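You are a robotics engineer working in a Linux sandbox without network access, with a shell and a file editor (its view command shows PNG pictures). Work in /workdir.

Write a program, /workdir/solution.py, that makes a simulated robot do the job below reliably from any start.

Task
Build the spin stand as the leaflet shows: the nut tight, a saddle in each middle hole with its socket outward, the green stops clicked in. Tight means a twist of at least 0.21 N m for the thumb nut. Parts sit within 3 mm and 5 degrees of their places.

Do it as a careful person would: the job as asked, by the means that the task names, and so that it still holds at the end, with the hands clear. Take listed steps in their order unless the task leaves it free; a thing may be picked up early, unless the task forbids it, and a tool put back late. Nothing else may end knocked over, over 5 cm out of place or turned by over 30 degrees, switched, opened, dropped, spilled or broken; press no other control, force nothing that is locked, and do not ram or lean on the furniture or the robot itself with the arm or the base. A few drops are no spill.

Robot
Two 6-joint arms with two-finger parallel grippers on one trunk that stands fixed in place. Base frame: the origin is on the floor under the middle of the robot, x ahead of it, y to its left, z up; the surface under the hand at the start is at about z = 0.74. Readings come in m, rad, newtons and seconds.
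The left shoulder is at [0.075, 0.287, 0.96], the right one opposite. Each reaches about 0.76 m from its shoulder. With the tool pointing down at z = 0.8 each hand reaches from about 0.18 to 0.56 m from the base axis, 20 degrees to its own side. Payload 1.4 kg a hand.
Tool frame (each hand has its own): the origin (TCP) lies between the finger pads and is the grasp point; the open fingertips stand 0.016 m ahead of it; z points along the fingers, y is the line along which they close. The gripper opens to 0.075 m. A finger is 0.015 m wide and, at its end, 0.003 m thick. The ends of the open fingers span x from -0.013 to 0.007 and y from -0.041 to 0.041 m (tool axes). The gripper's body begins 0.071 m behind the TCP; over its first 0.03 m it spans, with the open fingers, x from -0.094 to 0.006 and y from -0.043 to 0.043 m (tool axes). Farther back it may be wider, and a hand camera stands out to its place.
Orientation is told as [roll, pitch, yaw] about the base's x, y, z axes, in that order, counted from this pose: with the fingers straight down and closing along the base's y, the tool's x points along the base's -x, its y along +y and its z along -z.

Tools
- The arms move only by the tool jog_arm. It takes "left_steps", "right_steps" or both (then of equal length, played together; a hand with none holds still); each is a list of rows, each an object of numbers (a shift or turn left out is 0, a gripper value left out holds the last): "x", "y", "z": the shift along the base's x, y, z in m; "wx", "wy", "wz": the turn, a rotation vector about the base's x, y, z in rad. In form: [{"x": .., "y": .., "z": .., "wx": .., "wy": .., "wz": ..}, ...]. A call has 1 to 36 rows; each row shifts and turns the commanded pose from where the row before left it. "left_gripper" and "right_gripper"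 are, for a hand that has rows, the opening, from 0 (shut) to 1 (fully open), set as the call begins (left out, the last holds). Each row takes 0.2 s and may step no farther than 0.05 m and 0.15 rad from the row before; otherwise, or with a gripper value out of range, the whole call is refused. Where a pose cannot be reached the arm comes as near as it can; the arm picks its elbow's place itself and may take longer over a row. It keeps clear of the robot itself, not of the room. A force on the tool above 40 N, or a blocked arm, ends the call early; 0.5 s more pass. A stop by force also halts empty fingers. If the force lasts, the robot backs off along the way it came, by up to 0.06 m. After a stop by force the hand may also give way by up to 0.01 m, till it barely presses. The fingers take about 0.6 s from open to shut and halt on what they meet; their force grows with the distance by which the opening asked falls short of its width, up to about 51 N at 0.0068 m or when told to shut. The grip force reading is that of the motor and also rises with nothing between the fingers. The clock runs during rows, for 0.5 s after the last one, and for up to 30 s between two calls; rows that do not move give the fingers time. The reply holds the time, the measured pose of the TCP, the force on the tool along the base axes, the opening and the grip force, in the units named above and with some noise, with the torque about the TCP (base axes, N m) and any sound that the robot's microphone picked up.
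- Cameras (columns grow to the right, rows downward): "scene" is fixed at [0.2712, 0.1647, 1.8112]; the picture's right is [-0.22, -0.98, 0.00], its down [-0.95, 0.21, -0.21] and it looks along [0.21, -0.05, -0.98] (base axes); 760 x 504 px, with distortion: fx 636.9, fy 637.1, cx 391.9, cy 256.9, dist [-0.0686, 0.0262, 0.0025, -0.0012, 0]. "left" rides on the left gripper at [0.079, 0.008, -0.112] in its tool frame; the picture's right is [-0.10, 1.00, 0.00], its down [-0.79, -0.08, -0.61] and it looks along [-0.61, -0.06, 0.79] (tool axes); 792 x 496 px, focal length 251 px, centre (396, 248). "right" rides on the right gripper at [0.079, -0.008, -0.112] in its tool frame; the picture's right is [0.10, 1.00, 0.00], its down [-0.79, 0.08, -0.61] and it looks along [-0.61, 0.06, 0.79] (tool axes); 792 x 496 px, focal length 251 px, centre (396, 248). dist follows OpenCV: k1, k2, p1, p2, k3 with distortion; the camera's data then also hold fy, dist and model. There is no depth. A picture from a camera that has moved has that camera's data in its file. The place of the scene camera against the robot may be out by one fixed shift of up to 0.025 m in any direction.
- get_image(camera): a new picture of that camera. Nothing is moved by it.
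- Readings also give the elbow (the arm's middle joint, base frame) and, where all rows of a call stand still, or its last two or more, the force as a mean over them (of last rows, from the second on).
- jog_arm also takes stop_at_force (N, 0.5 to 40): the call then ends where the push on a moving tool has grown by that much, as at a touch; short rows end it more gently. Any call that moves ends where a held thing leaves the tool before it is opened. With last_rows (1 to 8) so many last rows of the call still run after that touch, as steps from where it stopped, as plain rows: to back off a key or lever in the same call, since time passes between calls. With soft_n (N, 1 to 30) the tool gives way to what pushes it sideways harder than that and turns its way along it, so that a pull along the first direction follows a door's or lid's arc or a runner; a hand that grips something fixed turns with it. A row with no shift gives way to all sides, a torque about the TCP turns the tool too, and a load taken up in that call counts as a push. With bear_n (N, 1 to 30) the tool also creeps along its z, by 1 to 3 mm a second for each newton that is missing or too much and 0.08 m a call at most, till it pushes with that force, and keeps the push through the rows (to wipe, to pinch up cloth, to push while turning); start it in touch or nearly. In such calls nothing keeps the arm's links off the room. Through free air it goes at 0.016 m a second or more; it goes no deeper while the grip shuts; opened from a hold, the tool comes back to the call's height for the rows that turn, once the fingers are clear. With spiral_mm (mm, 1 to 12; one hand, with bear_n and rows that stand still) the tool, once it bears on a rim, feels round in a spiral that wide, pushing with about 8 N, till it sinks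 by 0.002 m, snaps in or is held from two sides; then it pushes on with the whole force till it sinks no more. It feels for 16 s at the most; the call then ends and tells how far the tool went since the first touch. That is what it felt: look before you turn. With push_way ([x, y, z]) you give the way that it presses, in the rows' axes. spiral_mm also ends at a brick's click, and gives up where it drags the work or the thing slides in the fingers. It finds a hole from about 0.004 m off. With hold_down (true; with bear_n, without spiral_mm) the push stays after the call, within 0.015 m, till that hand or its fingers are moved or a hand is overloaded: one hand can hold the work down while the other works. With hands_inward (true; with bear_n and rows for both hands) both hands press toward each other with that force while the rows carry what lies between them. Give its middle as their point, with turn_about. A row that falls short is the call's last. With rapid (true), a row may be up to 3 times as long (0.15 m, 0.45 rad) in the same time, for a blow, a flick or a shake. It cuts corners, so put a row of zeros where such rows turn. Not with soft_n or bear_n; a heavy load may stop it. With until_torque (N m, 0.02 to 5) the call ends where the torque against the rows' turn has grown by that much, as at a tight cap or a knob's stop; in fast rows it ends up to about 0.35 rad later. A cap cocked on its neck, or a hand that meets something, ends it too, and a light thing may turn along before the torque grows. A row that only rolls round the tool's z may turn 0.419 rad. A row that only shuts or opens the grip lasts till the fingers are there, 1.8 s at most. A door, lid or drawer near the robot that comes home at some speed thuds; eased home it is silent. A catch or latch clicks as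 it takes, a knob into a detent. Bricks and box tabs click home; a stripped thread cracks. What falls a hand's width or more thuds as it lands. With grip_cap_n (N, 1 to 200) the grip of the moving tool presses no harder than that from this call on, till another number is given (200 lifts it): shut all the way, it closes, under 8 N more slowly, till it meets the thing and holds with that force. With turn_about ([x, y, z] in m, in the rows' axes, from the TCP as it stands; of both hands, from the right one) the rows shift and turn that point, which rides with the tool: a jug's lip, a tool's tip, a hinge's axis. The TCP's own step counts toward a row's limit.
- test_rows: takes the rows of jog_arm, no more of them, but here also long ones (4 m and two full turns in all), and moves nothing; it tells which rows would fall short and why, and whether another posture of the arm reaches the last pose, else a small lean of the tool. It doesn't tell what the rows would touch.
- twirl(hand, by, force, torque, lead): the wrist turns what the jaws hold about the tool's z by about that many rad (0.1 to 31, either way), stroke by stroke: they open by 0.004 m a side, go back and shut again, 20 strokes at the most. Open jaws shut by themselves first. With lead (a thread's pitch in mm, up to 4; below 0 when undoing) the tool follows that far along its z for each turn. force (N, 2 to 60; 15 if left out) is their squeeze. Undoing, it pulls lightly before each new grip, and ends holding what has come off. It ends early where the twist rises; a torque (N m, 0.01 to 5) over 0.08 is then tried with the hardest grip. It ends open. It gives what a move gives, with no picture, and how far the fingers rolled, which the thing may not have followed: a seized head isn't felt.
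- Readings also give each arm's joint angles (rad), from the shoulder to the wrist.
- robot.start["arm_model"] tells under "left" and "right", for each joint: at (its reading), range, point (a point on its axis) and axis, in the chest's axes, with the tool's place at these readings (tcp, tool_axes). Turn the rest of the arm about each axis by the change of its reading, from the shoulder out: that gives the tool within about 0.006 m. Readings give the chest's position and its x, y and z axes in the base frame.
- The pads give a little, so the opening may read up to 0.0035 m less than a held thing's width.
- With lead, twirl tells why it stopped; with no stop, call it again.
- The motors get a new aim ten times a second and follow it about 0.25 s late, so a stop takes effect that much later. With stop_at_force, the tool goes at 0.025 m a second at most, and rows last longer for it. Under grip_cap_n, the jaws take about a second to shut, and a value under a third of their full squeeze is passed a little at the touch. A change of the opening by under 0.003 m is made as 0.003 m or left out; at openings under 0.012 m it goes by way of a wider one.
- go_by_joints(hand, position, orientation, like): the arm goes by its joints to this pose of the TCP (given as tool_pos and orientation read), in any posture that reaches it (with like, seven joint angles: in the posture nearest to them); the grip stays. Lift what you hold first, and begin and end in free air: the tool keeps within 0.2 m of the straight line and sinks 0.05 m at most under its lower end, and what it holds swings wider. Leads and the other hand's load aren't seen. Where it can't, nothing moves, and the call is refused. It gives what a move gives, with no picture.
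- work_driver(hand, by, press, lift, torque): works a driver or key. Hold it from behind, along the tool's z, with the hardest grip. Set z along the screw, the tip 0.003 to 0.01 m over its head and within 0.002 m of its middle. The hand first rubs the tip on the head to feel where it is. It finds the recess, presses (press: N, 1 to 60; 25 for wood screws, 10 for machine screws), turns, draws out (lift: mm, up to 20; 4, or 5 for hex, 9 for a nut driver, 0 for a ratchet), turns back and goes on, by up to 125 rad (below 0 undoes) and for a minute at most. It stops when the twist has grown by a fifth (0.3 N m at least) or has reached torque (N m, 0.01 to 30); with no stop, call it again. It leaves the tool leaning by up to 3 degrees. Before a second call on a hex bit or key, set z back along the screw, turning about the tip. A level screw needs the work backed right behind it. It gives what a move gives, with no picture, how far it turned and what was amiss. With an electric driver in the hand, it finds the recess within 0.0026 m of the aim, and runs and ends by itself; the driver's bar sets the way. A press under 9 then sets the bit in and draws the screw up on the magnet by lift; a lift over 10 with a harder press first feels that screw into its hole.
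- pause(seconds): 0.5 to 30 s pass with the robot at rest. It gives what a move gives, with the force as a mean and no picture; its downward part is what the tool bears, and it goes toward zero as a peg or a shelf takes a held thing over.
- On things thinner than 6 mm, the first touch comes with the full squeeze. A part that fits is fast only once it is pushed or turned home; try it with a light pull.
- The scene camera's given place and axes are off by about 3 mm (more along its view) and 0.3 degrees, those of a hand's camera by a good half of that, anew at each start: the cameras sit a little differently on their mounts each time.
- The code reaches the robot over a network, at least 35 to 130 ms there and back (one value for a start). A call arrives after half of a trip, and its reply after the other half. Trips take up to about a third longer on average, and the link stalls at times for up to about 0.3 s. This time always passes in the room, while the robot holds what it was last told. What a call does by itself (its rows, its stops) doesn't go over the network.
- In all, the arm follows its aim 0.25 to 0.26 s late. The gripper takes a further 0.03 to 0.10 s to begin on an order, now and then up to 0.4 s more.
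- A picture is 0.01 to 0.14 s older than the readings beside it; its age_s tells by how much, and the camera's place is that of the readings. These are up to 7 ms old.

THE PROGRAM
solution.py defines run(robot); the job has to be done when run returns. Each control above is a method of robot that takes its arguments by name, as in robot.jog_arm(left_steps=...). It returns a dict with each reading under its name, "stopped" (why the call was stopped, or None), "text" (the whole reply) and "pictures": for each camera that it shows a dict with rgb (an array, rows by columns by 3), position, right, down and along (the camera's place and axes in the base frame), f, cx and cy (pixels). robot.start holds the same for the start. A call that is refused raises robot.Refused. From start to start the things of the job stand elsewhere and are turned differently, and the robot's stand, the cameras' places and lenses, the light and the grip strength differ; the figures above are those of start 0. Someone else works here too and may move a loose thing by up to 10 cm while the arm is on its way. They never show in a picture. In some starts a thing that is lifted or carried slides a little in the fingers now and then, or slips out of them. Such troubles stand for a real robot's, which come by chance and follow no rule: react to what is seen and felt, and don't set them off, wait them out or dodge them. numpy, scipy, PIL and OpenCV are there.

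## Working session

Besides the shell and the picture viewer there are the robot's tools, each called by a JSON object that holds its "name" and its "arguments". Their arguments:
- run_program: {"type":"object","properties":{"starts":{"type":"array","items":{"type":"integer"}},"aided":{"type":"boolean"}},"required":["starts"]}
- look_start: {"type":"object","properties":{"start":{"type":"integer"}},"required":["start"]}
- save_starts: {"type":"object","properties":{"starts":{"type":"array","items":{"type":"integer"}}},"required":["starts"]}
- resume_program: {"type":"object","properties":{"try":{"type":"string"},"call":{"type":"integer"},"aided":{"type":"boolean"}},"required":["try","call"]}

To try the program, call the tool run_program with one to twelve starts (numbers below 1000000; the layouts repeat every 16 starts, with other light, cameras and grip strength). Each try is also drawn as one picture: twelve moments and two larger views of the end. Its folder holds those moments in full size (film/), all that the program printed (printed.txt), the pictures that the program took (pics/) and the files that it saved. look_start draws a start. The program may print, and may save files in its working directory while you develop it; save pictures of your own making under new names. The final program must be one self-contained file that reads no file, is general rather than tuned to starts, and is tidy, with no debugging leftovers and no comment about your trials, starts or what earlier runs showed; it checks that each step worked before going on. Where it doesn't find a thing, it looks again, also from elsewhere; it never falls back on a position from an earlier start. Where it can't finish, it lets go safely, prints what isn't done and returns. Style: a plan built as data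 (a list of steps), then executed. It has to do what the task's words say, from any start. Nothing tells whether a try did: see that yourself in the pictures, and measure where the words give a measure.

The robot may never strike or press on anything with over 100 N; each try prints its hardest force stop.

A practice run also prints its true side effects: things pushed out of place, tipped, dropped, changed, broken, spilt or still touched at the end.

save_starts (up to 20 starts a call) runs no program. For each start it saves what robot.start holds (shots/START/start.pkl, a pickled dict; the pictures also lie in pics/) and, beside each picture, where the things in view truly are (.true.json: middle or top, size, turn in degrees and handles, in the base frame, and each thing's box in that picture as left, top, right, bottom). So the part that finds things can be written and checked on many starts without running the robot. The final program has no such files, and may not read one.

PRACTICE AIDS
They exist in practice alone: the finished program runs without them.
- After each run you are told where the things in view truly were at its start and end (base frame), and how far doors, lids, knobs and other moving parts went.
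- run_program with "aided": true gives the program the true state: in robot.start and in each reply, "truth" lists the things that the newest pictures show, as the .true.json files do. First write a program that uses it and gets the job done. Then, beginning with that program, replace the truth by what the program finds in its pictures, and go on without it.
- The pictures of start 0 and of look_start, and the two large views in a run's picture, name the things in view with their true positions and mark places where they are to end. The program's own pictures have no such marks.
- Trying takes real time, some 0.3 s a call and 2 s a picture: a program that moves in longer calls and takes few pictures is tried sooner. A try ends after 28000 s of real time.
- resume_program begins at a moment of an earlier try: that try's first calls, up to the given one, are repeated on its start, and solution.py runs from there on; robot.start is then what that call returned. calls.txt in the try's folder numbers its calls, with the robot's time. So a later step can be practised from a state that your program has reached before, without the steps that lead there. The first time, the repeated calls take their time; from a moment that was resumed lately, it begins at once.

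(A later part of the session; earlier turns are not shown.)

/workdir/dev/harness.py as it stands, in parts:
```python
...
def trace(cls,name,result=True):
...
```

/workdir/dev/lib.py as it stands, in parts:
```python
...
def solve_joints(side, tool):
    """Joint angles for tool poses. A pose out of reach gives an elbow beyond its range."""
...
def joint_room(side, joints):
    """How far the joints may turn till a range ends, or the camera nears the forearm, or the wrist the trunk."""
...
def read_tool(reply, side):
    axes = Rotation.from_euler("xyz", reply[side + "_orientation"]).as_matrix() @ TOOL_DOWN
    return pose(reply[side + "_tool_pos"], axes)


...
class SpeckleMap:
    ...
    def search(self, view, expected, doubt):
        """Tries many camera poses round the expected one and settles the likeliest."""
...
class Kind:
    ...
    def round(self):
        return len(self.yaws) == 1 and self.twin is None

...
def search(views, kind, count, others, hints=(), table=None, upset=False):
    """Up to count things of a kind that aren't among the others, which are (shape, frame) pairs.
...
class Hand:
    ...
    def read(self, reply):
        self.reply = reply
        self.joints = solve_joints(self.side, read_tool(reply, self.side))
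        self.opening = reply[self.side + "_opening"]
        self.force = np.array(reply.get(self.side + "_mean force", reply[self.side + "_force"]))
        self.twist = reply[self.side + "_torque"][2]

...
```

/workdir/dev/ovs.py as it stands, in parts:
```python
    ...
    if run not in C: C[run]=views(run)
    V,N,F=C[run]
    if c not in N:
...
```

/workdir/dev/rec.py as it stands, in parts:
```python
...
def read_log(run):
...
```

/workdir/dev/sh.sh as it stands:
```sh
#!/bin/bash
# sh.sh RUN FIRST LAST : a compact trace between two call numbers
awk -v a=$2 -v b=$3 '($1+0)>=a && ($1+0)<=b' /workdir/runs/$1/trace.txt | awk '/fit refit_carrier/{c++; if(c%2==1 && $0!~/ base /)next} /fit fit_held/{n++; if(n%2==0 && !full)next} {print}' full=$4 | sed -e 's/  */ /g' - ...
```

```bash
cd /workdir/dev; python3 - <<'E'
from ov import *
L=read_log('035_start71')
np.set_printoptions(precision=3,suppress=True,linewidth=200)
for e in L:
    if e[1]=='jog_arm' and 604<=e[0]<=613 or e[0] in(643,644,645,646) and e[1]=='jog_arm':
        r=e[3]; s='right' if e[0]<620 else 'left'; j=solve_joints(s,read_tool(r,s)); print(e[0],j,joint_room(s,j).round(2),r[s+'_force'],r[s+'_torque'],r[s+'_tool_pos'],r[s+'_elbow'],r.get('heard'))
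        if e[0]==611: print(r['text'][:400])
E
python3 ovs.py 035 71:607:f 71:609:f 71:643:f -s 520 -c 3
```

```text
604 [ 0.468  0.07   0.981 -1.815 -0.028  0.044] 0.19 [-0.2, -1.1, 3.3] [-0.1, 0.04, -0.02] [0.3721, -0.1495, 0.8364] [0.0939, -0.2831, 1.2229] None
606 [ 0.456  0.34   1.032 -2.169  0.017  0.064] 0.17 [-0.2, 0.1, 3.3] [-0.05, 0.09, 0.01] [0.38, -0.143, 0.7813] [0.1569, -0.2522, 1.2091] None
608 [ 0.467  0.359  1.04  -2.193 -0.023  0.048] 0.16 [0.3, -0.4, 3.3] [-0.03, 0.04, 0.04] [0.3789, -0.1457, 0.7764] [0.161, -0.2491, 1.2069] None
610 [ 0.466  0.439  1.045 -2.271 -0.022  0.045] 0.16 [-9.6, -4.9, 20.7] [0.08, 0.31, 0.19] [0.3776, -0.1467, 0.7596] [0.1781, -0.2409, 1.1989] None
611 [ 0.463  0.439  1.045 -2.28  -0.009  0.041] 0.16 [1.5, 0.8, 1.5] [-0.04, 0.08, -0.03] [0.3782, -0.1448, 0.7604] [0.1781, -0.2409, 1.1989] None
time: 1194.5
left_tool_pos: [0.1965, 0.5073, 0.9787]
left_orientation: [0.049, -0.051, 0.518]
left_force: [0.3, 0.6, 0.2]
left_mean force: [0.38, -0.68, 0.36]
left_torque: [0.03, -0.05, 0.0]
left_opening: 0.0391
left_grasp_force: 0.0
left_joint angles: [-0.906, 0.0, 0.0, 1.824, 1.251, 1.597, -0.386]
left_elbow: [0.072, 0.3159, 1.2241]
right_tool_pos: [0.3782, -0.1448, 0.7604]
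right_orientation: [-
612 [ 0.466  0.439  1.045 -2.279 -0.002  0.039] 0.16 [-2.8, -0.7, 3.2] [0.0, 0.0, 0.05] [0.3771, -0.1429, 0.7604] [0.1779, -0.2401, 1.1987] None
613 [ 0.461  0.292  1.038 -2.127 -0.015  0.04 ] 0.17 [-0.8, 0.7, -4.6] [0.07, -0.05, -0.03] [0.3788, -0.1462, 0.7899] [0.1461, -0.257, 1.2131] None
644 [-1.149  1.155 -0.661 -0.677  0.791  1.594] 0.19 [0.8, -2.3, 0.2] [0.06, -0.07, 0.02] [0.3636, -0.1634, 0.7848] [0.1669, 0.0611, 1.0661] None
646 [-1.15   1.163 -0.682 -0.663  0.794  1.606] 0.18 [-2.7, 7.3, 1.1] [0.04, -0.07, 0.06] [0.3646, -0.1654, 0.7869] [0.1669, 0.0609, 1.0649] None
```

View /workdir/tmp/o.png

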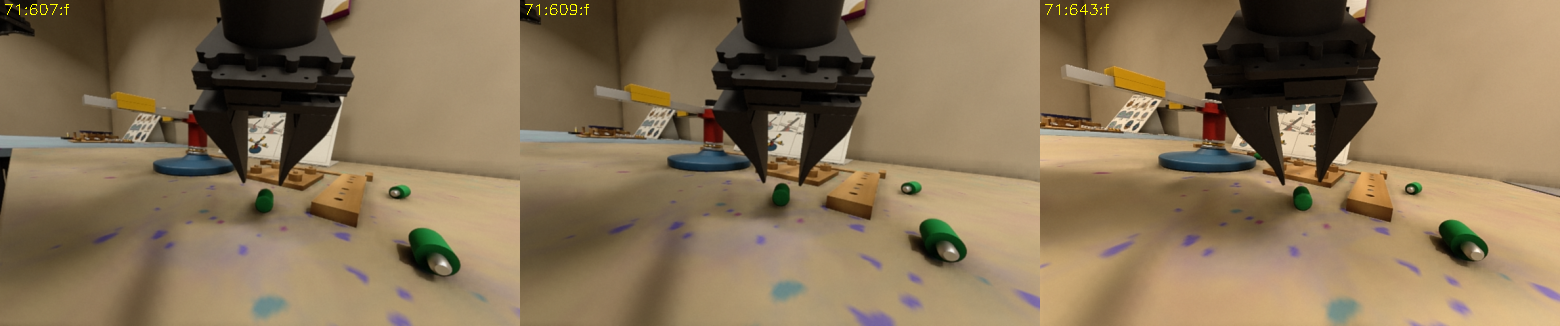

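```bash
cd /workdir; python3 - <<'E'
import re,glob
rows=[]
for f in sorted(glob.glob('runs/03[05]_*/trace.txt')):
    L=open(f).read().split('\n'); what=''
    for i,l in enumerate(L):
        m=re.search(r' take \[(\w+) ([a-z ]+)@.*\] (y\S+ l\S+ r\S+)',l)
        if m: what=m[2]+' '+m[3]
        if 'take.set_opening' in l and 'glide' in L[i-1]:
            g=lambda l:[float(x) for x in re.search(r'trail\[(.*?)\] F\[(.*?)\]',l).expand(r'\1 \2').split()]
            a,b=g(L[i-1]),g(l); rows.append((a[5],a[2],b[5],b[2],f[5:16],l.split()[0],what,re.search(r'open\S+',l[40:])[0]))
rows.sort(reverse=True); print(len(rows))
for r in rows[:16]: print(r)
import numpy as np; print(np.percentile([r[0] for r in rows],[10,50,75,90,95]), np.percentile([r[2] for r in rows],[10,50,75,90,95,99]))
E
```

```text
394
(20.7, 0.7, 21.0, 0.0, '035_start71', '611', 'green stop y29 l44 r0', 'open24.2')
(18.5, 0.7, 11.6, 1.0, '035_start65', '644', 'green stop y-29 l44 r-0', 'open14.3')
(15.5, 1.3, 5.8, 0.5, '030_start59', '1093', 'green stop y14 l52 r-10', 'open14.5')
(13.4, 2.9, 9.4, 1.6, '030_start56', '580', 'green stop y-50 l44 r-10', 'open14.3')
(13.2, 0.9, 6.8, -0.1, '030_start51', '598', 'green stop y70 l44 r10', 'open14.3')
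(11.6, 0.8, 8.0, 0.7, '035_start65', '709', 'green stop y-80 l44 r0', 'open14.2')
(9.8, 2.4, 4.5, 1.5, '035_start65', '614', 'green stop y-66 l44 r-10', 'open14.4')
(9.5, 1.6, 8.6, 1.6, '030_start63', '673', 'green stop y60 l44 r0', 'open14.4')
(9.2, 2.3, 9.4, 2.3, '030_start56', '636', 'green stop y-60 l44 r0', 'open14.3')
(9.2, 1.4, 4.0, 0.5, '030_start51', '641', 'green stop y61 l44 r10', 'open14.3')
(8.8, 0.5, 7.8, 0.7, '035_start64', '730', 'green stop y20 l44 r0', 'open14.2')
(8.6, 2.5, 5.7, 1.6, '035_start64', '710', 'green stop y83 l-4 r-10', 'open14.5')
(8.5, 0.6, 7.2, 0.5, '030_start61', '746', 'green stop y-44 l44 r-0', 'open14.4')
(8.5, 0.3, 6.9, 0.5, '030_start61', '815', 'green stop y-80 l44 r0', 'open14.2')
(8.5, 0.2, 8.5, 0.4, '030_start61', '658', 'green stop y100 l44 r0', 'open14.2')
(8.3, 1.2, 8.3, 1.3, '030_start58', '395', 'black arm y0 l36 r0', 'open21.1')
[1.5   2.4   3.7   6.44  7.835] [1.7   3.1   4.1   5.3   6.335 9.4  ]
```

```bash
cd /workdir; dev/sh.sh 035_start71 637 900 | grep -E "take \[|TROUBLE|SURPR|click|plug_in|snap|press|check_seated|offset_of . green|-> \[.*mm|state m" | cut -c1-140 | tail -75
```

```text
 665 click.press l rows10 trail[0.9 -4.0 9.5] F[-5.5 -1.5 4.8] open14.2
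 666 click.press l rows6 trail[-1.1 -0.1 -0.6] F[-1.6 0.8 0.5] open14.2
 668 check_seated left green stop@[467 176 105] 0.009 saddle@[466 163 94]
 669 offset_of . green stop@[466 175 105] .
 669 -> [-0.0 -0.5 0.3]mm [0.6 0.1 -0.1]deg
 669 === state m13 at call 669 cpu 152
 682 take [left green stop@[581 41 7] [583.9 68.9 14.6] y-95 l48 r0 open30 turn0 c3.2]
 687 SURPRISE the green stop lies otherwise
 687 take [right green stop@[365 -255 8] [388.4 -255.4 17.5] y-1 l-0 r-0 open30 turn0 c2.3]
 710 take [left green stop@[333 -228 8] [328.4 -201.0 15.4] y-80 l44 r0 open30 turn0 c1.2]
 730 plug_in left [364.5 132.2 147.5] y77 l-46 r1 green stop saddle@[374 117 94]
 730 click left [364.5 132.2 147.5] y77 l-46 r1 0.0082
 732 click.press l rows6 trail[-1.3 -5.7 10.1] F[0.4 0.1 6.3] open14.2
 733 click.press l rows6 trail[-0.9 -10.8 18.4] F[2.6 0.7 6.6] open14.2
 734 click.press l rows6 trail[-0.6 -16.8 26.8] F[-0.9 -0.2 12.4] open14.2
 735 click.press l rows6 trail[0.4 -21.3 31.8] F[-1.5 -1.2 14.6] open14.2 heard=snap
 736 click.press l rows10 trail[-0.8 -5.1 8.6] F[0.0 0.5 4.5] open14.2
 737 click.press l rows6 trail[-1.0 -0.1 0.0] F[1.3 0.1 1.3] open14.2
 739 check_seated left green stop@[363 124 105] 0.009 saddle@[374 117 94]
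 740 offset_of . green stop@[361 122 105] .
 740 -> [-0.1 0.1 -0.2]mm [-0.3 0.3 0.5]deg
 740 === state m14 at call 740 cpu 160
 740 take [left green stop@[587 83 7] [586.9 66.4 14.8] y-91 l44 r-0 open30 turn0 c8.3]
 742 SURPRISE the green stop lies otherwise
 742 take [left green stop@[583 30 7] [583.0 58.5 14.3] y-90 l48 r-0 open30 turn0 c3.4]
 752 SURPRISE the green stop lies otherwise
 752 take [left green stop@[582 36 8] [581.7 64.8 15.6] y-90 l48 r-0 open30 turn0 c2.5]
 772 plug_in left [390.0 -36.8 145.7] y-153 l-42 r0 green stop saddle@[404 -22 94]
 772 click left [390.0 -36.8 145.7] y-153 l-42 r0 0.0082
 774 click.press l rows6 trail[6.2 -0.6 9.2] F[-1.4 1.5 6.3] open14.2
 775 click.press l rows6 trail[12.0 -1.3 18.5] F[-1.2 4.1 10.4] open14.2
 776 click.press l rows6 trail[18.2 -0.8 25.9] F[0.2 -0.9 14.4] open14.2 heard=snap
 777 click.press l rows8 trail[4.8 0.4 8.2] F[-1.9 2.6 5.8] open14.2
 778 click.press l rows6 trail[-0.3 0.3 -2.2] F[1.2 -5.7 0.9] open14.2
 780 check_seated left green stop@[397 -33 105] 0.009 saddle@[404 -22 94]
 781 offset_of . green stop@[397 -32 105] .
 781 -> [-0.1 -0.1 0.4]mm [-0.6 0.5 0.3]deg
 781 === state m15 at call 781 cpu 167
 781 take [right green stop@[510 -249 8] [530.0 -257.6 17.3] y-23 l8 r-0 open30 turn0 c2.4]
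 815 take [right green stop@[393 -318 8] [388.4 -291.0 15.4] y-80 l44 r0 open30 turn0 c1.2]
 820 TROUBLE the green stop is not where it was
 846 -> [0.2 -0.4 1.4]mm [0.1 -0.0 -1.1]deg
 846 -> [0.3 0.1 1.4]mm [-0.2 -1.0 -0.0]deg
 846 -> [-0.7 -0.3 1.4]mm [-0.1 -0.2 0.3]deg
 846 -> [-0.1 0.3 1.0]mm [-0.6 -0.2 1.4]deg
 846 offset_of . green stop@[405 163 105] .
 846 -> [-0.3 0.6 1.5]mm [-0.3 0.1 0.1]deg
 846 offset_of . green stop@[558 115 105] .
 846 -> [0.2 0.1 1.5]mm [0.3 0.0 0.3]deg
 846 offset_of . green stop@[358 11 105] .
 846 -> [-0.5 -0.3 2.6]mm [-0.1 0.5 0.8]deg
 846 take [left green stop@[371 -227 8] [364.6 -199.3 15.0] y-77 l48 r-0 open30 turn0 c2.3]
 867 plug_in left [512.5 -30.0 146.8] y78 l-42 r0 green stop saddle@[505 -26 94]
 867 click left [512.5 -30.0 146.8] y78 l-42 r0 0.0082
 869 click.press l rows6 trail[-0.6 -7.7 13.1] F[-5.8 2.5 4.0] open14.2
 870 click.press l rows6 trail[0.9 -14.2 24.6] F[-5.9 2.2 9.1] open14.2
 871 click.press l rows6 trail[3.1 -21.2 33.2] F[0.7 -1.1 12.0] open14.2 heard=snap
 872 click.press l rows8 trail[-0.8 -7.7 11.9] F[-8.9 3.0 4.4] open14.2
 873 click.press l rows6 trail[-1.9 -0.8 0.2] F[-9.5 3.6 -0.1] open14.2
 875 check_seated left green stop@[511 -38 105] 0.009 saddle@[505 -26 94]
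 876 offset_of . green stop@[508 -39 105] .
 876 -> [-0.2 0.4 5.4]mm [-1.5 -0.3 -0.3]deg
 876 === state m16 at call 876 cpu 183
 900 -> [0.1 -0.2 1.2]mm [0.8 -0.2 0.3]deg
 900 -> [0.2 0.1 1.5]mm [0.5 -1.0 -0.5]deg
 900 -> [-0.9 -0.4 2.0]mm [0.0 -0.5 0.3]deg
 900 -> [-0.3 0.6 1.1]mm [-0.7 -0.1 1.1]deg
 900 offset_of . green stop@[407 164 105] .
 900 -> [-0.5 0.9 1.7]mm [-0.2 0.3 1.2]deg
 900 offset_of . green stop@[559 113 105] .
 900 -> [0.2 0.1 1.6]mm [-0.1 -0.5 -1.1]deg
 900 offset_of . green stop@[356 12 105] .
 900 -> [-0.9 -0.5 2.9]mm [0.2 0.9 3.1]deg
 900 offset_of . green stop@[508 -39 105] .
 900 -> [0.2 -0.4 1.7]mm [-1.2 -0.3 -2.5]deg
```

```bash
cd /workdir; dev/sh.sh 035_start68 250 740 | grep -E "take \[|TROUBLE|SURPR|search black|set_down|put_down|drag|slip_on|offset_of . black|-> \[.*mm|state m|turn_rotor [-0-9]" | cut -c1-150 | head -70; cd dev; python3 ovs.py 035 68:268:f 68:303:f 68:305 68:313 68:335:f 68:368 68:399 68:433 68:482 68:577:f 68:626 68:653:f -s 390 -c 4
```

```text
 253 -> [-0.3 0.2 1.7]mm [0.2 -0.0 -0.0]deg
 253 === state m5 at call 253 cpu 81
 253 take [left black arm@[630 -57 12] [627.1 -31.4 24.6] y90 l-30 r-20 open36 turn0 c4.7]
 267 put_down left arr(64, 4, 4) arr(64,)
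 269 TROUBLE the left arm fell short: stopped in row 6 (left hand): the held thing left the tool; the commanded pose is now the measured one
 295 search black arm 1 black arm@[663 -51 0] q0.53
 295 drag black arm@[663 -51 0]
 305 SURPRISE the black arm lies otherwise
 305 drag black arm@[652 -52 0]
 313 SURPRISE the black arm lies otherwise
 313 drag black arm@[662 -58 -2]
 328 drag.press r rows9 trail[14.6 5.8 6.1] F[6.3 2.8 2.5] open0.0
 330 drag.press r rows8 trail[10.7 2.3 5.3] F[-2.8 2.2 3.5] open0.0
 332 drag.press r rows8 trail[6.8 9.7 4.5] F[-7.6 5.0 5.1] open0.0
 334 drag.press r rows8 trail[4.3 9.0 5.1] F[-10.5 3.6 5.3] open0.0
 335 TROUBLE the black arm is not where it was
 362 search black arm 1 black arm@[650 -119 13] q0.45
 362 take [right black arm@[650 -119 13] [645.2 -141.3 26.2] y85 l21 r-20 open36 turn0 c7.7]
 371 TROUBLE the fingers missed the black arm
 397 search black arm 1 black arm@[671 -123 0] q0.56
 397 drag black arm@[671 -123 0]
 399 SURPRISE the black arm lies otherwise
 399 drag black arm@[664 -121 -1]
 404 TROUBLE the right hand has come down on something
 431 search black arm 1 black arm@[678 -123 0] q0.60
 431 drag black arm@[678 -123 0]
 433 SURPRISE the black arm lies otherwise
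 433 drag black arm@[670 -121 -4]
 439 SURPRISE the black arm lies otherwise
 439 drag black arm@[675 -120 -4]
 441 SURPRISE the black arm lies otherwise
 441 drag black arm@[663 -119 -3]
 446 TROUBLE the right hand has come down on something
 472 search black arm 1 black arm@[678 -116 -3] q0.60
 472 drag black arm@[678 -116 -3]
 482 SURPRISE the black arm lies otherwise
 482 drag black arm@[674 -119 -4]
 484 SURPRISE the black arm lies otherwise
 484 drag black arm@[671 -120 -4]
 486 SURPRISE the black arm lies otherwise
 486 drag black arm@[666 -123 -4]
 488 SURPRISE the black arm lies otherwise
 488 drag black arm@[669 -124 -4]
 494 SURPRISE the black arm lies otherwise
 494 drag black arm@[674 -129 -3]
 496 SURPRISE the black arm lies otherwise
 496 drag black arm@[683 -132 -3]
 500 SURPRISE the black arm lies otherwise
 500 drag black arm@[675 -135 -3]
 510 drag.press r rows9 trail[19.1 6.1 11.2] F[7.1 4.2 5.2] open0.0
 512 drag.press r rows9 trail[20.2 6.5 11.3] F[5.5 3.8 6.6] open0.0
 514 drag.press r rows7 trail[1.6 0.8 1.8] F[-4.0 0.6 2.3] open0.0
 516 drag black arm@[676 -199 -4]
 528 drag.press r rows15 trail[21.5 2.5 12.3] F[7.1 1.3 2.3] open0.0
 530 drag.press r rows18 trail[22.8 1.6 12.6] F[7.2 1.0 4.0] open0.0
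 532 drag.press r rows7 trail[1.5 0.6 1.5] F[1.7 0.2 3.4] open0.0
 534 drag black arm@[666 -211 -4]
 542 drag.press r rows11 trail[23.9 -3.7 11.0] F[6.2 0.1 3.6] open0.0
 544 drag.press r rows7 trail[1.1 -1.5 1.4] F[-6.0 -0.3 3.7] open0.0
 546 drag black arm@[664 -208 -4]
 554 drag.press r rows11 trail[23.0 2.1 12.0] F[8.4 0.5 3.1] open0.0
 556 drag.press r rows7 trail[0.6 0.4 0.8] F[1.4 0.7 3.2] open0.0
 558 take [right black arm@[665 -212 -3] [656.0 -236.8 15.6] y72 l48 r-6 open36 turn0 c11.6]
 568 put_down right arr(64, 4, 4) arr(64,)
 579 TROUBLE no good grip on the black arm
 605 search black arm 1 black arm@[571 -361 0] q0.70
 605 turn_rotor 1.047
 617 take [right black arm@[571 -361 0] [547.8 -360.9 17.3] y0 l28 r-0 open36 turn0 c2.3]
 626 SURPRISE the black arm lies otherwise
 626 take [right black arm@[578 -361 1] [554.2 -360.9 17.9] y0 l28 r-0 open36 turn0 c2.3]Traceback (most recent call last):
  File "/workdir/dev/ovs.py", line 13, in <module>
    im=picture(run,V[c])['rgb'][...,::-1]
                   ~^^^
KeyError: 577
```

```bash
cd /workdir/dev; python3 ovs.py 035 68:265:f 68:297:f 68:305:f 68:313:f 68:335:f 68:368:f 68:399:f 68:482:f 68:567:f 68:619:f 68:626:f 68:653:f -s 520 -c 3; dev=1; ../dev/sh.sh 035_start68 262 270 1
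```

```text
 262 lk 6/13 sd0.71 tool [619.2 -29.6 45.5] y90 l-30 r-20
 262 L black arm q0.67 n415 d[0.1 0.2 0.0]mm [-0.0 0.0 0.1]deg
 262 -> [619.6 -31.3 45.7] y90 l-30 r-20
 263 glide l rows10 trail[1.4 -1.6 2.3] F[-10.3 4.2 2.6] open36.3
 264 glide l rows2 trail[2.3 -2.7 2.5] F[-10.6 4.1 2.4] open36.3
 265 take.set_opening l rows1 trail[0.4 -2.9 1.7] F[-3.5 1.6 3.4] open23.2
 265 find_grip left [16.6 1.6 -717.2] y-10 l31 r-18
 266 lk 6/11 sd0.65 tool [627.3 -34.4 24.0] y90 l-30 r-20
 266 H black arm q0.68 n266 d[-0.7 -0.4 0.1]mm [-0.0 -0.0 -0.2]deg
 266 -> [14.1 1.6 -719.3] y-10 l32 r-17
 267 glide l rows4 trail[-2.8 -0.3 -9.0] F[10.7 -5.3 -4.6] open23.2
 267 put_down left arr(64, 4, 4) arr(64,)
 268 lk 6/14 sd0.69 tool [622.8 -32.2 36.3] y89 l-30 r-19
 268 H black arm q0.74 n264 d[-0.1 -0.0 0.1]mm [-0.3 -0.1 0.0]deg
 268 H black arm q0.74 n265 d[-0.1 0.0 0.0]mm [-0.4 -0.1 -0.0]deg
 268 go left [361.5 442.4 41.2] y80 l-30 r-20 0.0232
 269 travel.follow l rows34 trail[0.0 0.0 0.0] F[1.1 0.4 0.5] open0.0 stopped=stopped in row 6 (left hand): the held thing left the tool; the commande
 269 TROUBLE the left arm fell short: stopped in row 6 (left hand): the held thing left the tool; the commanded pose is now the measured one
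 269 === state t2 at call 269 cpu 84
 269 === step 0 freeing the hands
 269 free_hands
 270 free_hands.set_opening l rows1 trail[0.4 -0.5 1.5] F[-4.6 1.4 -0.8] open5.9Traceback (most recent call last):
  File "/workdir/dev/ovs.py", line 13, in <module>
    im=picture(run,V[c])['rgb'][...,::-1]
                   ~^^^
KeyError: 265
```

View /workdir/tmp/o.png

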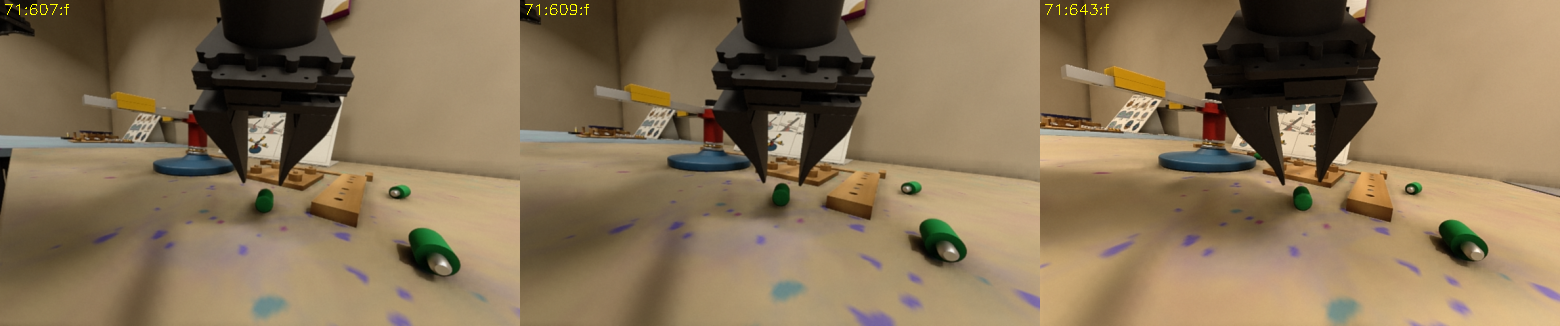

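```bash
cd /workdir/dev; sed -i 's/^    V,N,F=C\[run\]/    V,N,F=C[run]\n    while c not in V: c+=1/' ovs.py; python3 ovs.py 035 68:268:f 68:297:f 68:305:f 68:313:f 68:335:f 68:368:f 68:399:f 68:482:f 68:567:f 68:619:f 68:626:f 68:653:f -s 520 -c 3
```

```text
(no output)
```

View /workdir/tmp/o.png

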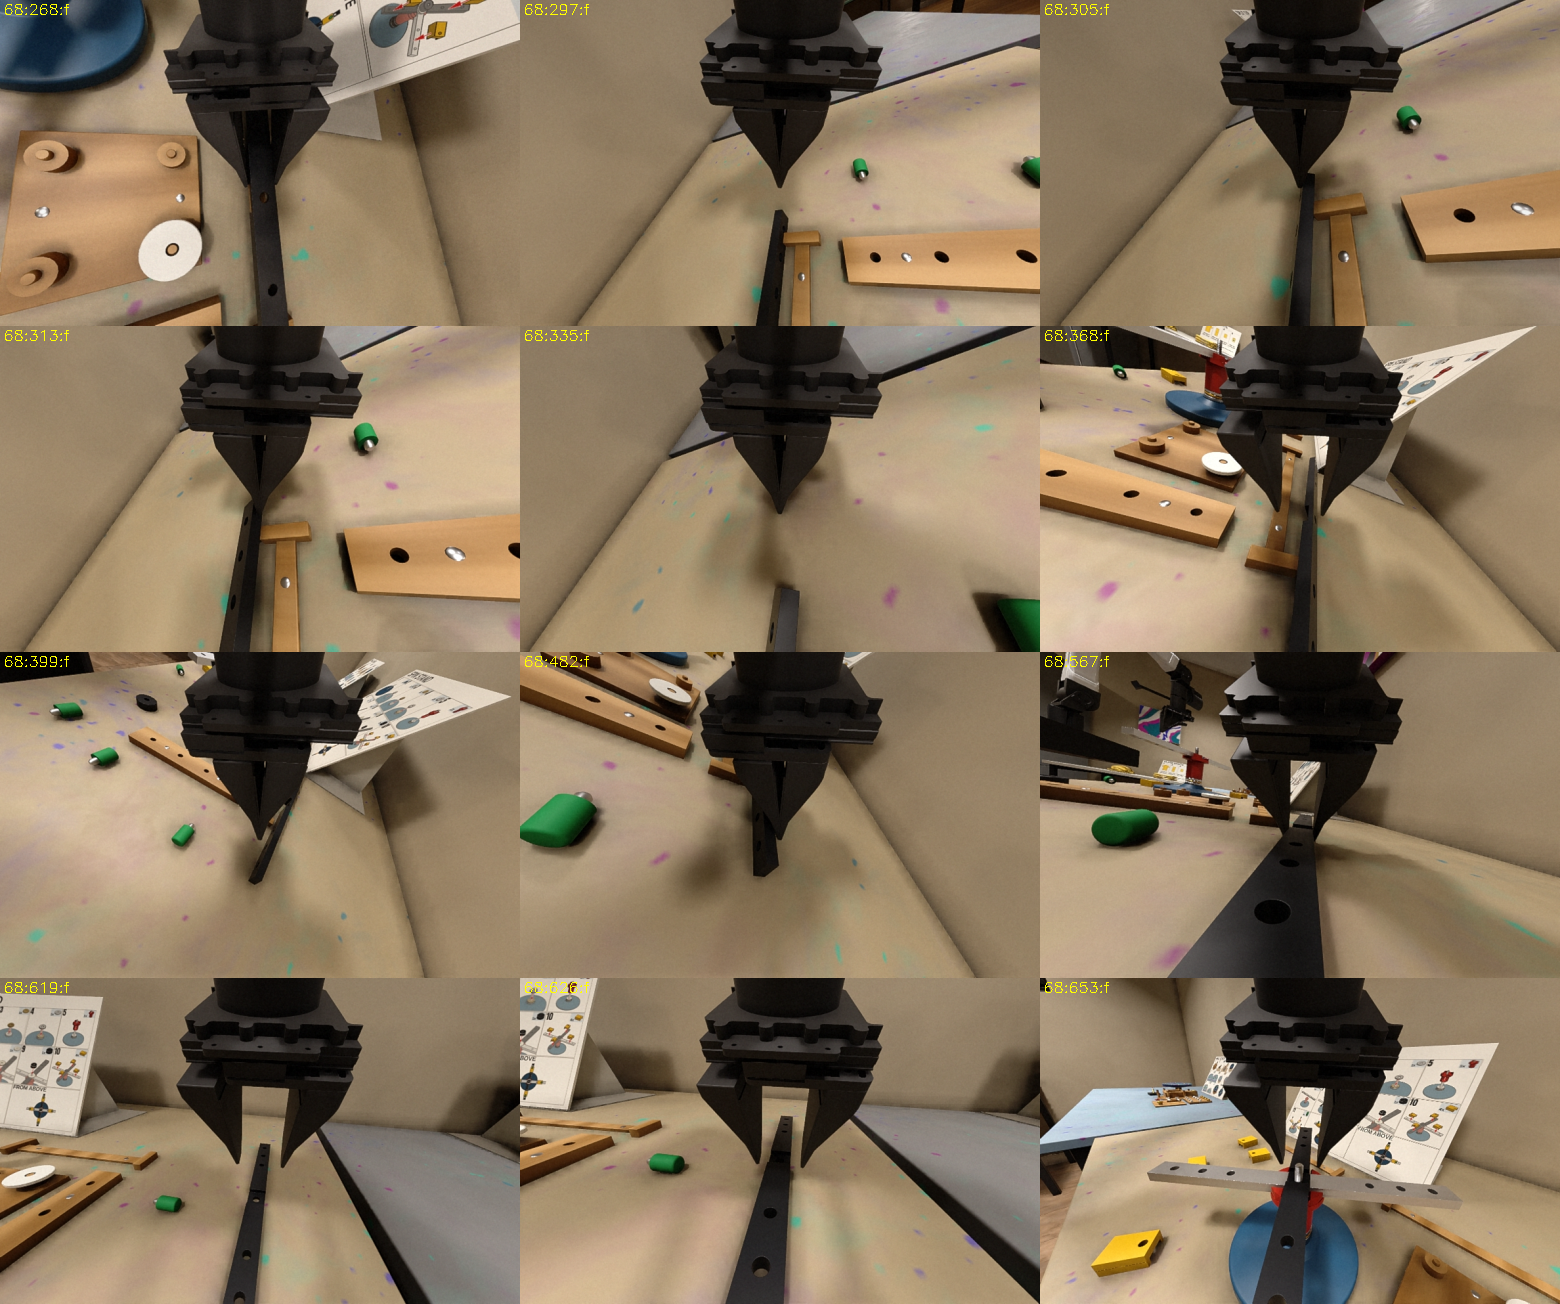

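```bash
cd /workdir; dev/sh.sh 035_start77 175 400 | grep -E "take \[|TROUBLE|SURPR|search silver|set_down|put_down|drag|slip_on|state m| L silver" | cut -c1-130 | head -90
```

```text
 179 slip_on left [468.4 164.8 146.8] y70 l4 r1 red hub base@[467 163 0] [0.0 0.0 -696.0] y-130 l180 r0 0
 188 === state m4 at call 188 cpu 48
 188 drag silver arm@[691 273 0]
 191 L silver arm q0.38 n131 d[1.2 0.5 -0.0]mm [-0.0 -0.0 0.2]deg
 191 L silver arm q0.36 n129 d[1.9 0.3 -0.5]mm [-0.9 -0.0 -0.5]deg
 193 L silver arm q0.44 n92 d[4.7 -2.2 0.1]mm [0.0 0.0 -0.8]deg
 193 SURPRISE the silver arm lies otherwise
 193 drag silver arm@[697 271 0]
 195 L silver arm q0.35 n141 d[2.1 1.9 0.0]mm [-0.0 -0.0 0.3]deg
 195 L silver arm q0.37 n140 d[2.7 1.6 0.0]mm [-1.3 -0.0 -0.6]deg
 197 L silver arm q0.42 n125 d[-1.0 -1.5 0.0]mm [0.0 0.0 0.1]deg
 199 L silver arm q0.44 n105 d[0.0 -0.1 0.0]mm [0.0 0.0 -0.1]deg
 201 drag.press l rows9 trail[12.8 -0.3 13.6] F[-7.3 -2.6 6.3] open0.0
 202 L silver arm q0.11 n98 d[-1.9 -0.0 -0.0]mm [0.0 -0.0 -2.8]deg
 202 L silver arm q0.14 n78 d[-6.3 -9.2 -0.6]mm [0.0 -0.0 -5.0]deg
 202 TROUBLE the silver arm is not where it was
 228 search silver arm 1 silver arm@[687 276 0] q0.64
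 228 drag silver arm@[687 276 0]
 230 L silver arm q0.44 n232 d[-0.2 0.4 0.1]mm [0.1 -0.0 -0.0]deg
 232 L silver arm q0.44 n332 d[-0.2 -0.7 0.3]mm [0.1 -0.0 0.0]deg
 234 L silver arm q0.46 n325 d[-0.4 -0.3 0.1]mm [-0.0 -0.0 -0.1]deg
 236 L silver arm q0.45 n322 d[0.3 -0.0 0.1]mm [-0.0 -0.0 0.1]deg
 238 drag.press l rows10 trail[14.5 -1.9 14.2] F[-7.5 -2.5 7.3] open0.0
 239 L silver arm q0.27 n324 d[6.8 -0.1 0.0]mm [0.0 0.0 -1.5]deg
 239 L silver arm q0.35 n311 d[15.3 11.9 -15.1]mm [-0.7 -0.1 -1.9]deg
 240 drag.press l rows8 trail[15.5 -2.8 15.1] F[-5.0 -3.8 6.1] open0.0
 241 L silver arm q0.28 n323 d[7.0 -2.6 0.0]mm [0.0 0.0 -0.6]deg
 241 L silver arm q0.37 n310 d[15.7 8.8 -15.3]mm [-0.5 -0.0 -0.8]deg
 242 drag.press l rows8 trail[16.8 -1.2 16.4] F[-6.9 -2.9 6.1] open0.0
 243 L silver arm q0.36 n330 d[1.9 0.8 0.3]mm [0.1 -0.0 0.0]deg
 243 L silver arm q0.38 n311 d[16.5 8.8 -15.0]mm [-0.4 -0.0 -0.3]deg
 244 drag.press l rows7 trail[15.2 -1.0 17.2] F[-4.8 -3.9 6.1] open0.0
 245 L silver arm q0.37 n331 d[2.5 0.9 0.4]mm [0.1 -0.0 1.2]deg
 245 L silver arm q0.28 n309 d[14.3 13.9 -10.5]mm [-2.3 -0.1 -0.1]deg
 246 drag.press l rows8 trail[16.5 -0.1 17.8] F[-7.8 -4.8 6.3] open0.0
 247 L silver arm q0.41 n333 d[2.1 0.8 0.4]mm [0.1 -0.0 0.0]deg
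 248 drag.press l rows10 trail[15.8 1.7 18.4] F[-8.0 -5.0 6.1] open0.0
 249 L silver arm q0.34 n331 d[2.8 -2.5 0.3]mm [0.1 -0.0 0.3]deg
 249 L silver arm q0.34 n304 d[15.7 9.6 -13.8]mm [-1.8 -0.0 -0.9]deg
 250 drag.press l rows12 trail[14.4 -1.5 9.5] F[8.8 3.0 -1.2] open0.0
 251 L silver arm q0.03 n317 d[6.1 0.4 0.0]mm [0.0 0.0 -2.4]deg
 251 L silver arm q0.29 n320 d[12.8 13.5 0.9]mm [0.1 0.0 -8.7]deg
 251 TROUBLE the silver arm is not where it was
 281 search silver arm 1 silver arm@[683 482 1] q0.49
 281 drag silver arm@[683 482 1]
 283 L silver arm q0.44 n385 d[0.1 -0.2 0.1]mm [-0.0 -0.0 -0.1]deg
 285 L silver arm q0.65 n467 d[-0.3 -0.3 0.6]mm [-0.1 -0.0 -0.3]deg
 287 L silver arm q0.66 n474 d[0.1 0.1 0.1]mm [-0.1 -0.0 0.1]deg
 289 drag.press l rows11 trail[13.6 3.0 16.5] F[-7.9 -5.5 5.3] open0.0
 290 L silver arm q0.50 n479 d[2.8 -5.0 0.2]mm [-0.0 -0.1 -1.3]deg
 291 drag.press l rows14 trail[11.9 3.0 9.3] F[8.6 4.7 -0.7] open0.0
 292 L silver arm q0.24 n455 d[16.6 -2.2 0.0]mm [-0.0 -0.0 -7.0]deg
 292 L silver arm q0.28 n456 d[20.2 37.9 -10.2]mm [0.9 0.1 -6.6]deg
 293 drag.press l rows13 trail[12.5 -1.1 7.3] F[8.1 3.1 -1.0] open0.0
 294 L silver arm q0.01 n399 d[2.0 -0.4 0.0]mm [-0.0 -0.0 -0.1]deg
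 294 L silver arm q0.02 n424 d[19.8 8.9 3.6]mm [0.3 0.1 -5.1]deg
 294 TROUBLE the silver arm is not where it was
 320 search silver arm 1 silver arm@[686 499 0] q0.58
 320 drag silver arm@[686 499 0]
 322 L silver arm q0.26 n124 d[0.1 1.1 0.0]mm [-0.0 -0.0 -0.1]deg
 322 L silver arm q0.27 n125 d[-0.6 1.1 0.7]mm [-0.4 -0.0 -0.5]deg
 324 L silver arm q0.33 n116 d[0.2 -1.2 0.0]mm [0.0 -0.0 -0.1]deg
 324 L silver arm q0.32 n115 d[0.1 -1.1 0.5]mm [0.0 -0.0 0.0]deg
 326 L silver arm q0.34 n97 d[0.1 0.2 -0.0]mm [-0.0 -0.0 0.0]deg
 326 L silver arm q0.33 n98 d[0.3 0.3 0.2]mm [-0.0 -0.0 0.2]deg
 328 drag.press l rows17 trail[10.3 1.2 9.2] F[8.6 2.7 -1.2] open0.0
 329 L silver arm q0.37 n149 d[9.9 0.4 0.1]mm [0.0 -0.0 -8.2]deg
 329 L silver arm q0.32 n146 d[8.9 -1.5 0.7]mm [-0.6 -0.1 -9.3]deg
 330 drag.press l rows6 trail[1.3 -0.6 -0.3] F[-5.6 -3.6 2.4] open0.0
 332 L silver arm q0.52 n184 d[-0.3 -0.6 -0.0]mm [-0.0 -0.0 -0.4]deg
 332 drag silver arm@[685 501 0]
 334 L silver arm q0.30 n136 d[0.1 -0.6 -0.0]mm [-0.0 -0.0 -0.4]deg
 334 L silver arm q0.31 n135 d[-0.2 -0.9 -0.3]mm [-0.9 -0.0 -1.8]deg
 336 L silver arm q0.32 n103 d[-0.0 -2.3 0.0]mm [0.0 -0.0 -0.3]deg
 336 L silver arm q0.30 n101 d[-0.0 -2.5 -0.2]mm [-0.1 -0.0 -0.5]deg
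 338 L silver arm q0.33 n93 d[0.4 -0.1 0.0]mm [0.0 -0.0 0.1]deg
 338 L silver arm q0.31 n94 d[0.4 -0.1 0.3]mm [-0.1 -0.0 0.2]deg
 340 L silver arm q0.32 n108 d[-0.3 0.3 -0.0]mm [-0.0 -0.0 -0.0]deg
 340 L silver arm q0.33 n110 d[-0.8 0.3 0.4]mm [-0.2 -0.0 -0.3]deg
 342 L silver arm q0.34 n106 d[0.2 -0.2 0.0]mm [-0.0 -0.0 0.1]deg
 342 L silver arm q0.33 n107 d[-0.2 -0.2 0.6]mm [-0.2 -0.0 -0.0]deg
 344 drag.press l rows17 trail[10.4 2.0 9.1] F[6.8 3.3 -0.8] open0.0
 345 L silver arm q0.03 n114 d[-0.1 0.7 0.0]mm [0.0 -0.0 -0.1]deg
 345 L silver arm q0.34 n143 d[11.0 -3.9 0.6]mm [-0.3 -0.1 -10.1]deg
 345 TROUBLE the silver arm is not where it was
 373 search silver arm 1 silver arm@[686 499 0] q0.47
 373 drag silver arm@[686 499 0]
 375 L silver arm q0.38 n352 d[-0.5 1.2 -0.0]mm [-0.0 -0.0 -0.1]deg
 375 L silver arm q0.38 n352 d[-0.5 1.2 -0.0]mm [-0.0 -0.0 -0.2]deg
 377 L silver arm q0.25 n203 d[0.5 -0.9 -0.0]mm [-0.0 -0.0 0.1]deg
```

```bash
cd /workdir; dev/sh.sh 030_start58 150 700 | grep -E "take \[.*arm|TROUBLE|SURPR|search (silver|black)|drag |state m" | cut -c1-130 | head -40
```

```text
 151 === state m3 at call 151 cpu 50
 179 === state m4 at call 179 cpu 52
 179 take [left silver arm@[660 266 8] [652.5 285.8 26.3] y101 l-4 r-20 open36 turn0 c2.3]
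 200 take [left silver arm@[390 360 0] [400.5 378.2 18.0] y60 l0 r0 open36 turn0 c0.1]
 226 === state m5 at call 226 cpu 58
 226 take [right black arm@[624 -246 10] [620.2 -267.0 26.5] y-95 l4 r15 open36 turn0 c4.2]
 239 TROUBLE the right arm fell short: stopped in row 15 (right hand): the held thing left the tool; the commanded pose is now the
 265 search black arm 1 black arm@[542 -319 7] q0.56
 277 take [right black arm@[542 -319 7] [528.3 -301.3 25.9] y-52 l20 r0 open36 turn0 c1.6]
 302 SURPRISE the black arm has missed its place
 317 SURPRISE the black arm has missed its place
 332 SURPRISE the black arm has missed its place
 351 SURPRISE the black arm has missed its place
 351 TROUBLE the black arm doesn't go into its place
 387 search black arm 1 black arm@[490 -420 0] q0.77
 387 take [right black arm@[490 -420 0] [522.7 -419.8 15.6] y0 l36 r0 open36 turn0 c3.0]
 398 TROUBLE the right arm fell short: stopped in row 5 (right hand): the held thing left the tool; the commanded pose is now the 
 424 search black arm 1 black arm@[496 -422 0] q0.77
 436 take [right black arm@[496 -422 0] [473.4 -422.1 17.2] y-0 l24 r0 open36 turn0 c1.4]
 464 === state m6 at call 464 cpu 140
 493 === state m7 at call 493 cpu 142
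 538 === state m8 at call 538 cpu 146
 583 TROUBLE the left arm fell short: stopped in row 1 (left hand): the force on the tool passed its limit at 40 N (the readings a
 641 TROUBLE the thumb nut doesn't sit right
 698 TROUBLE the thumb nut doesn't sit right
```

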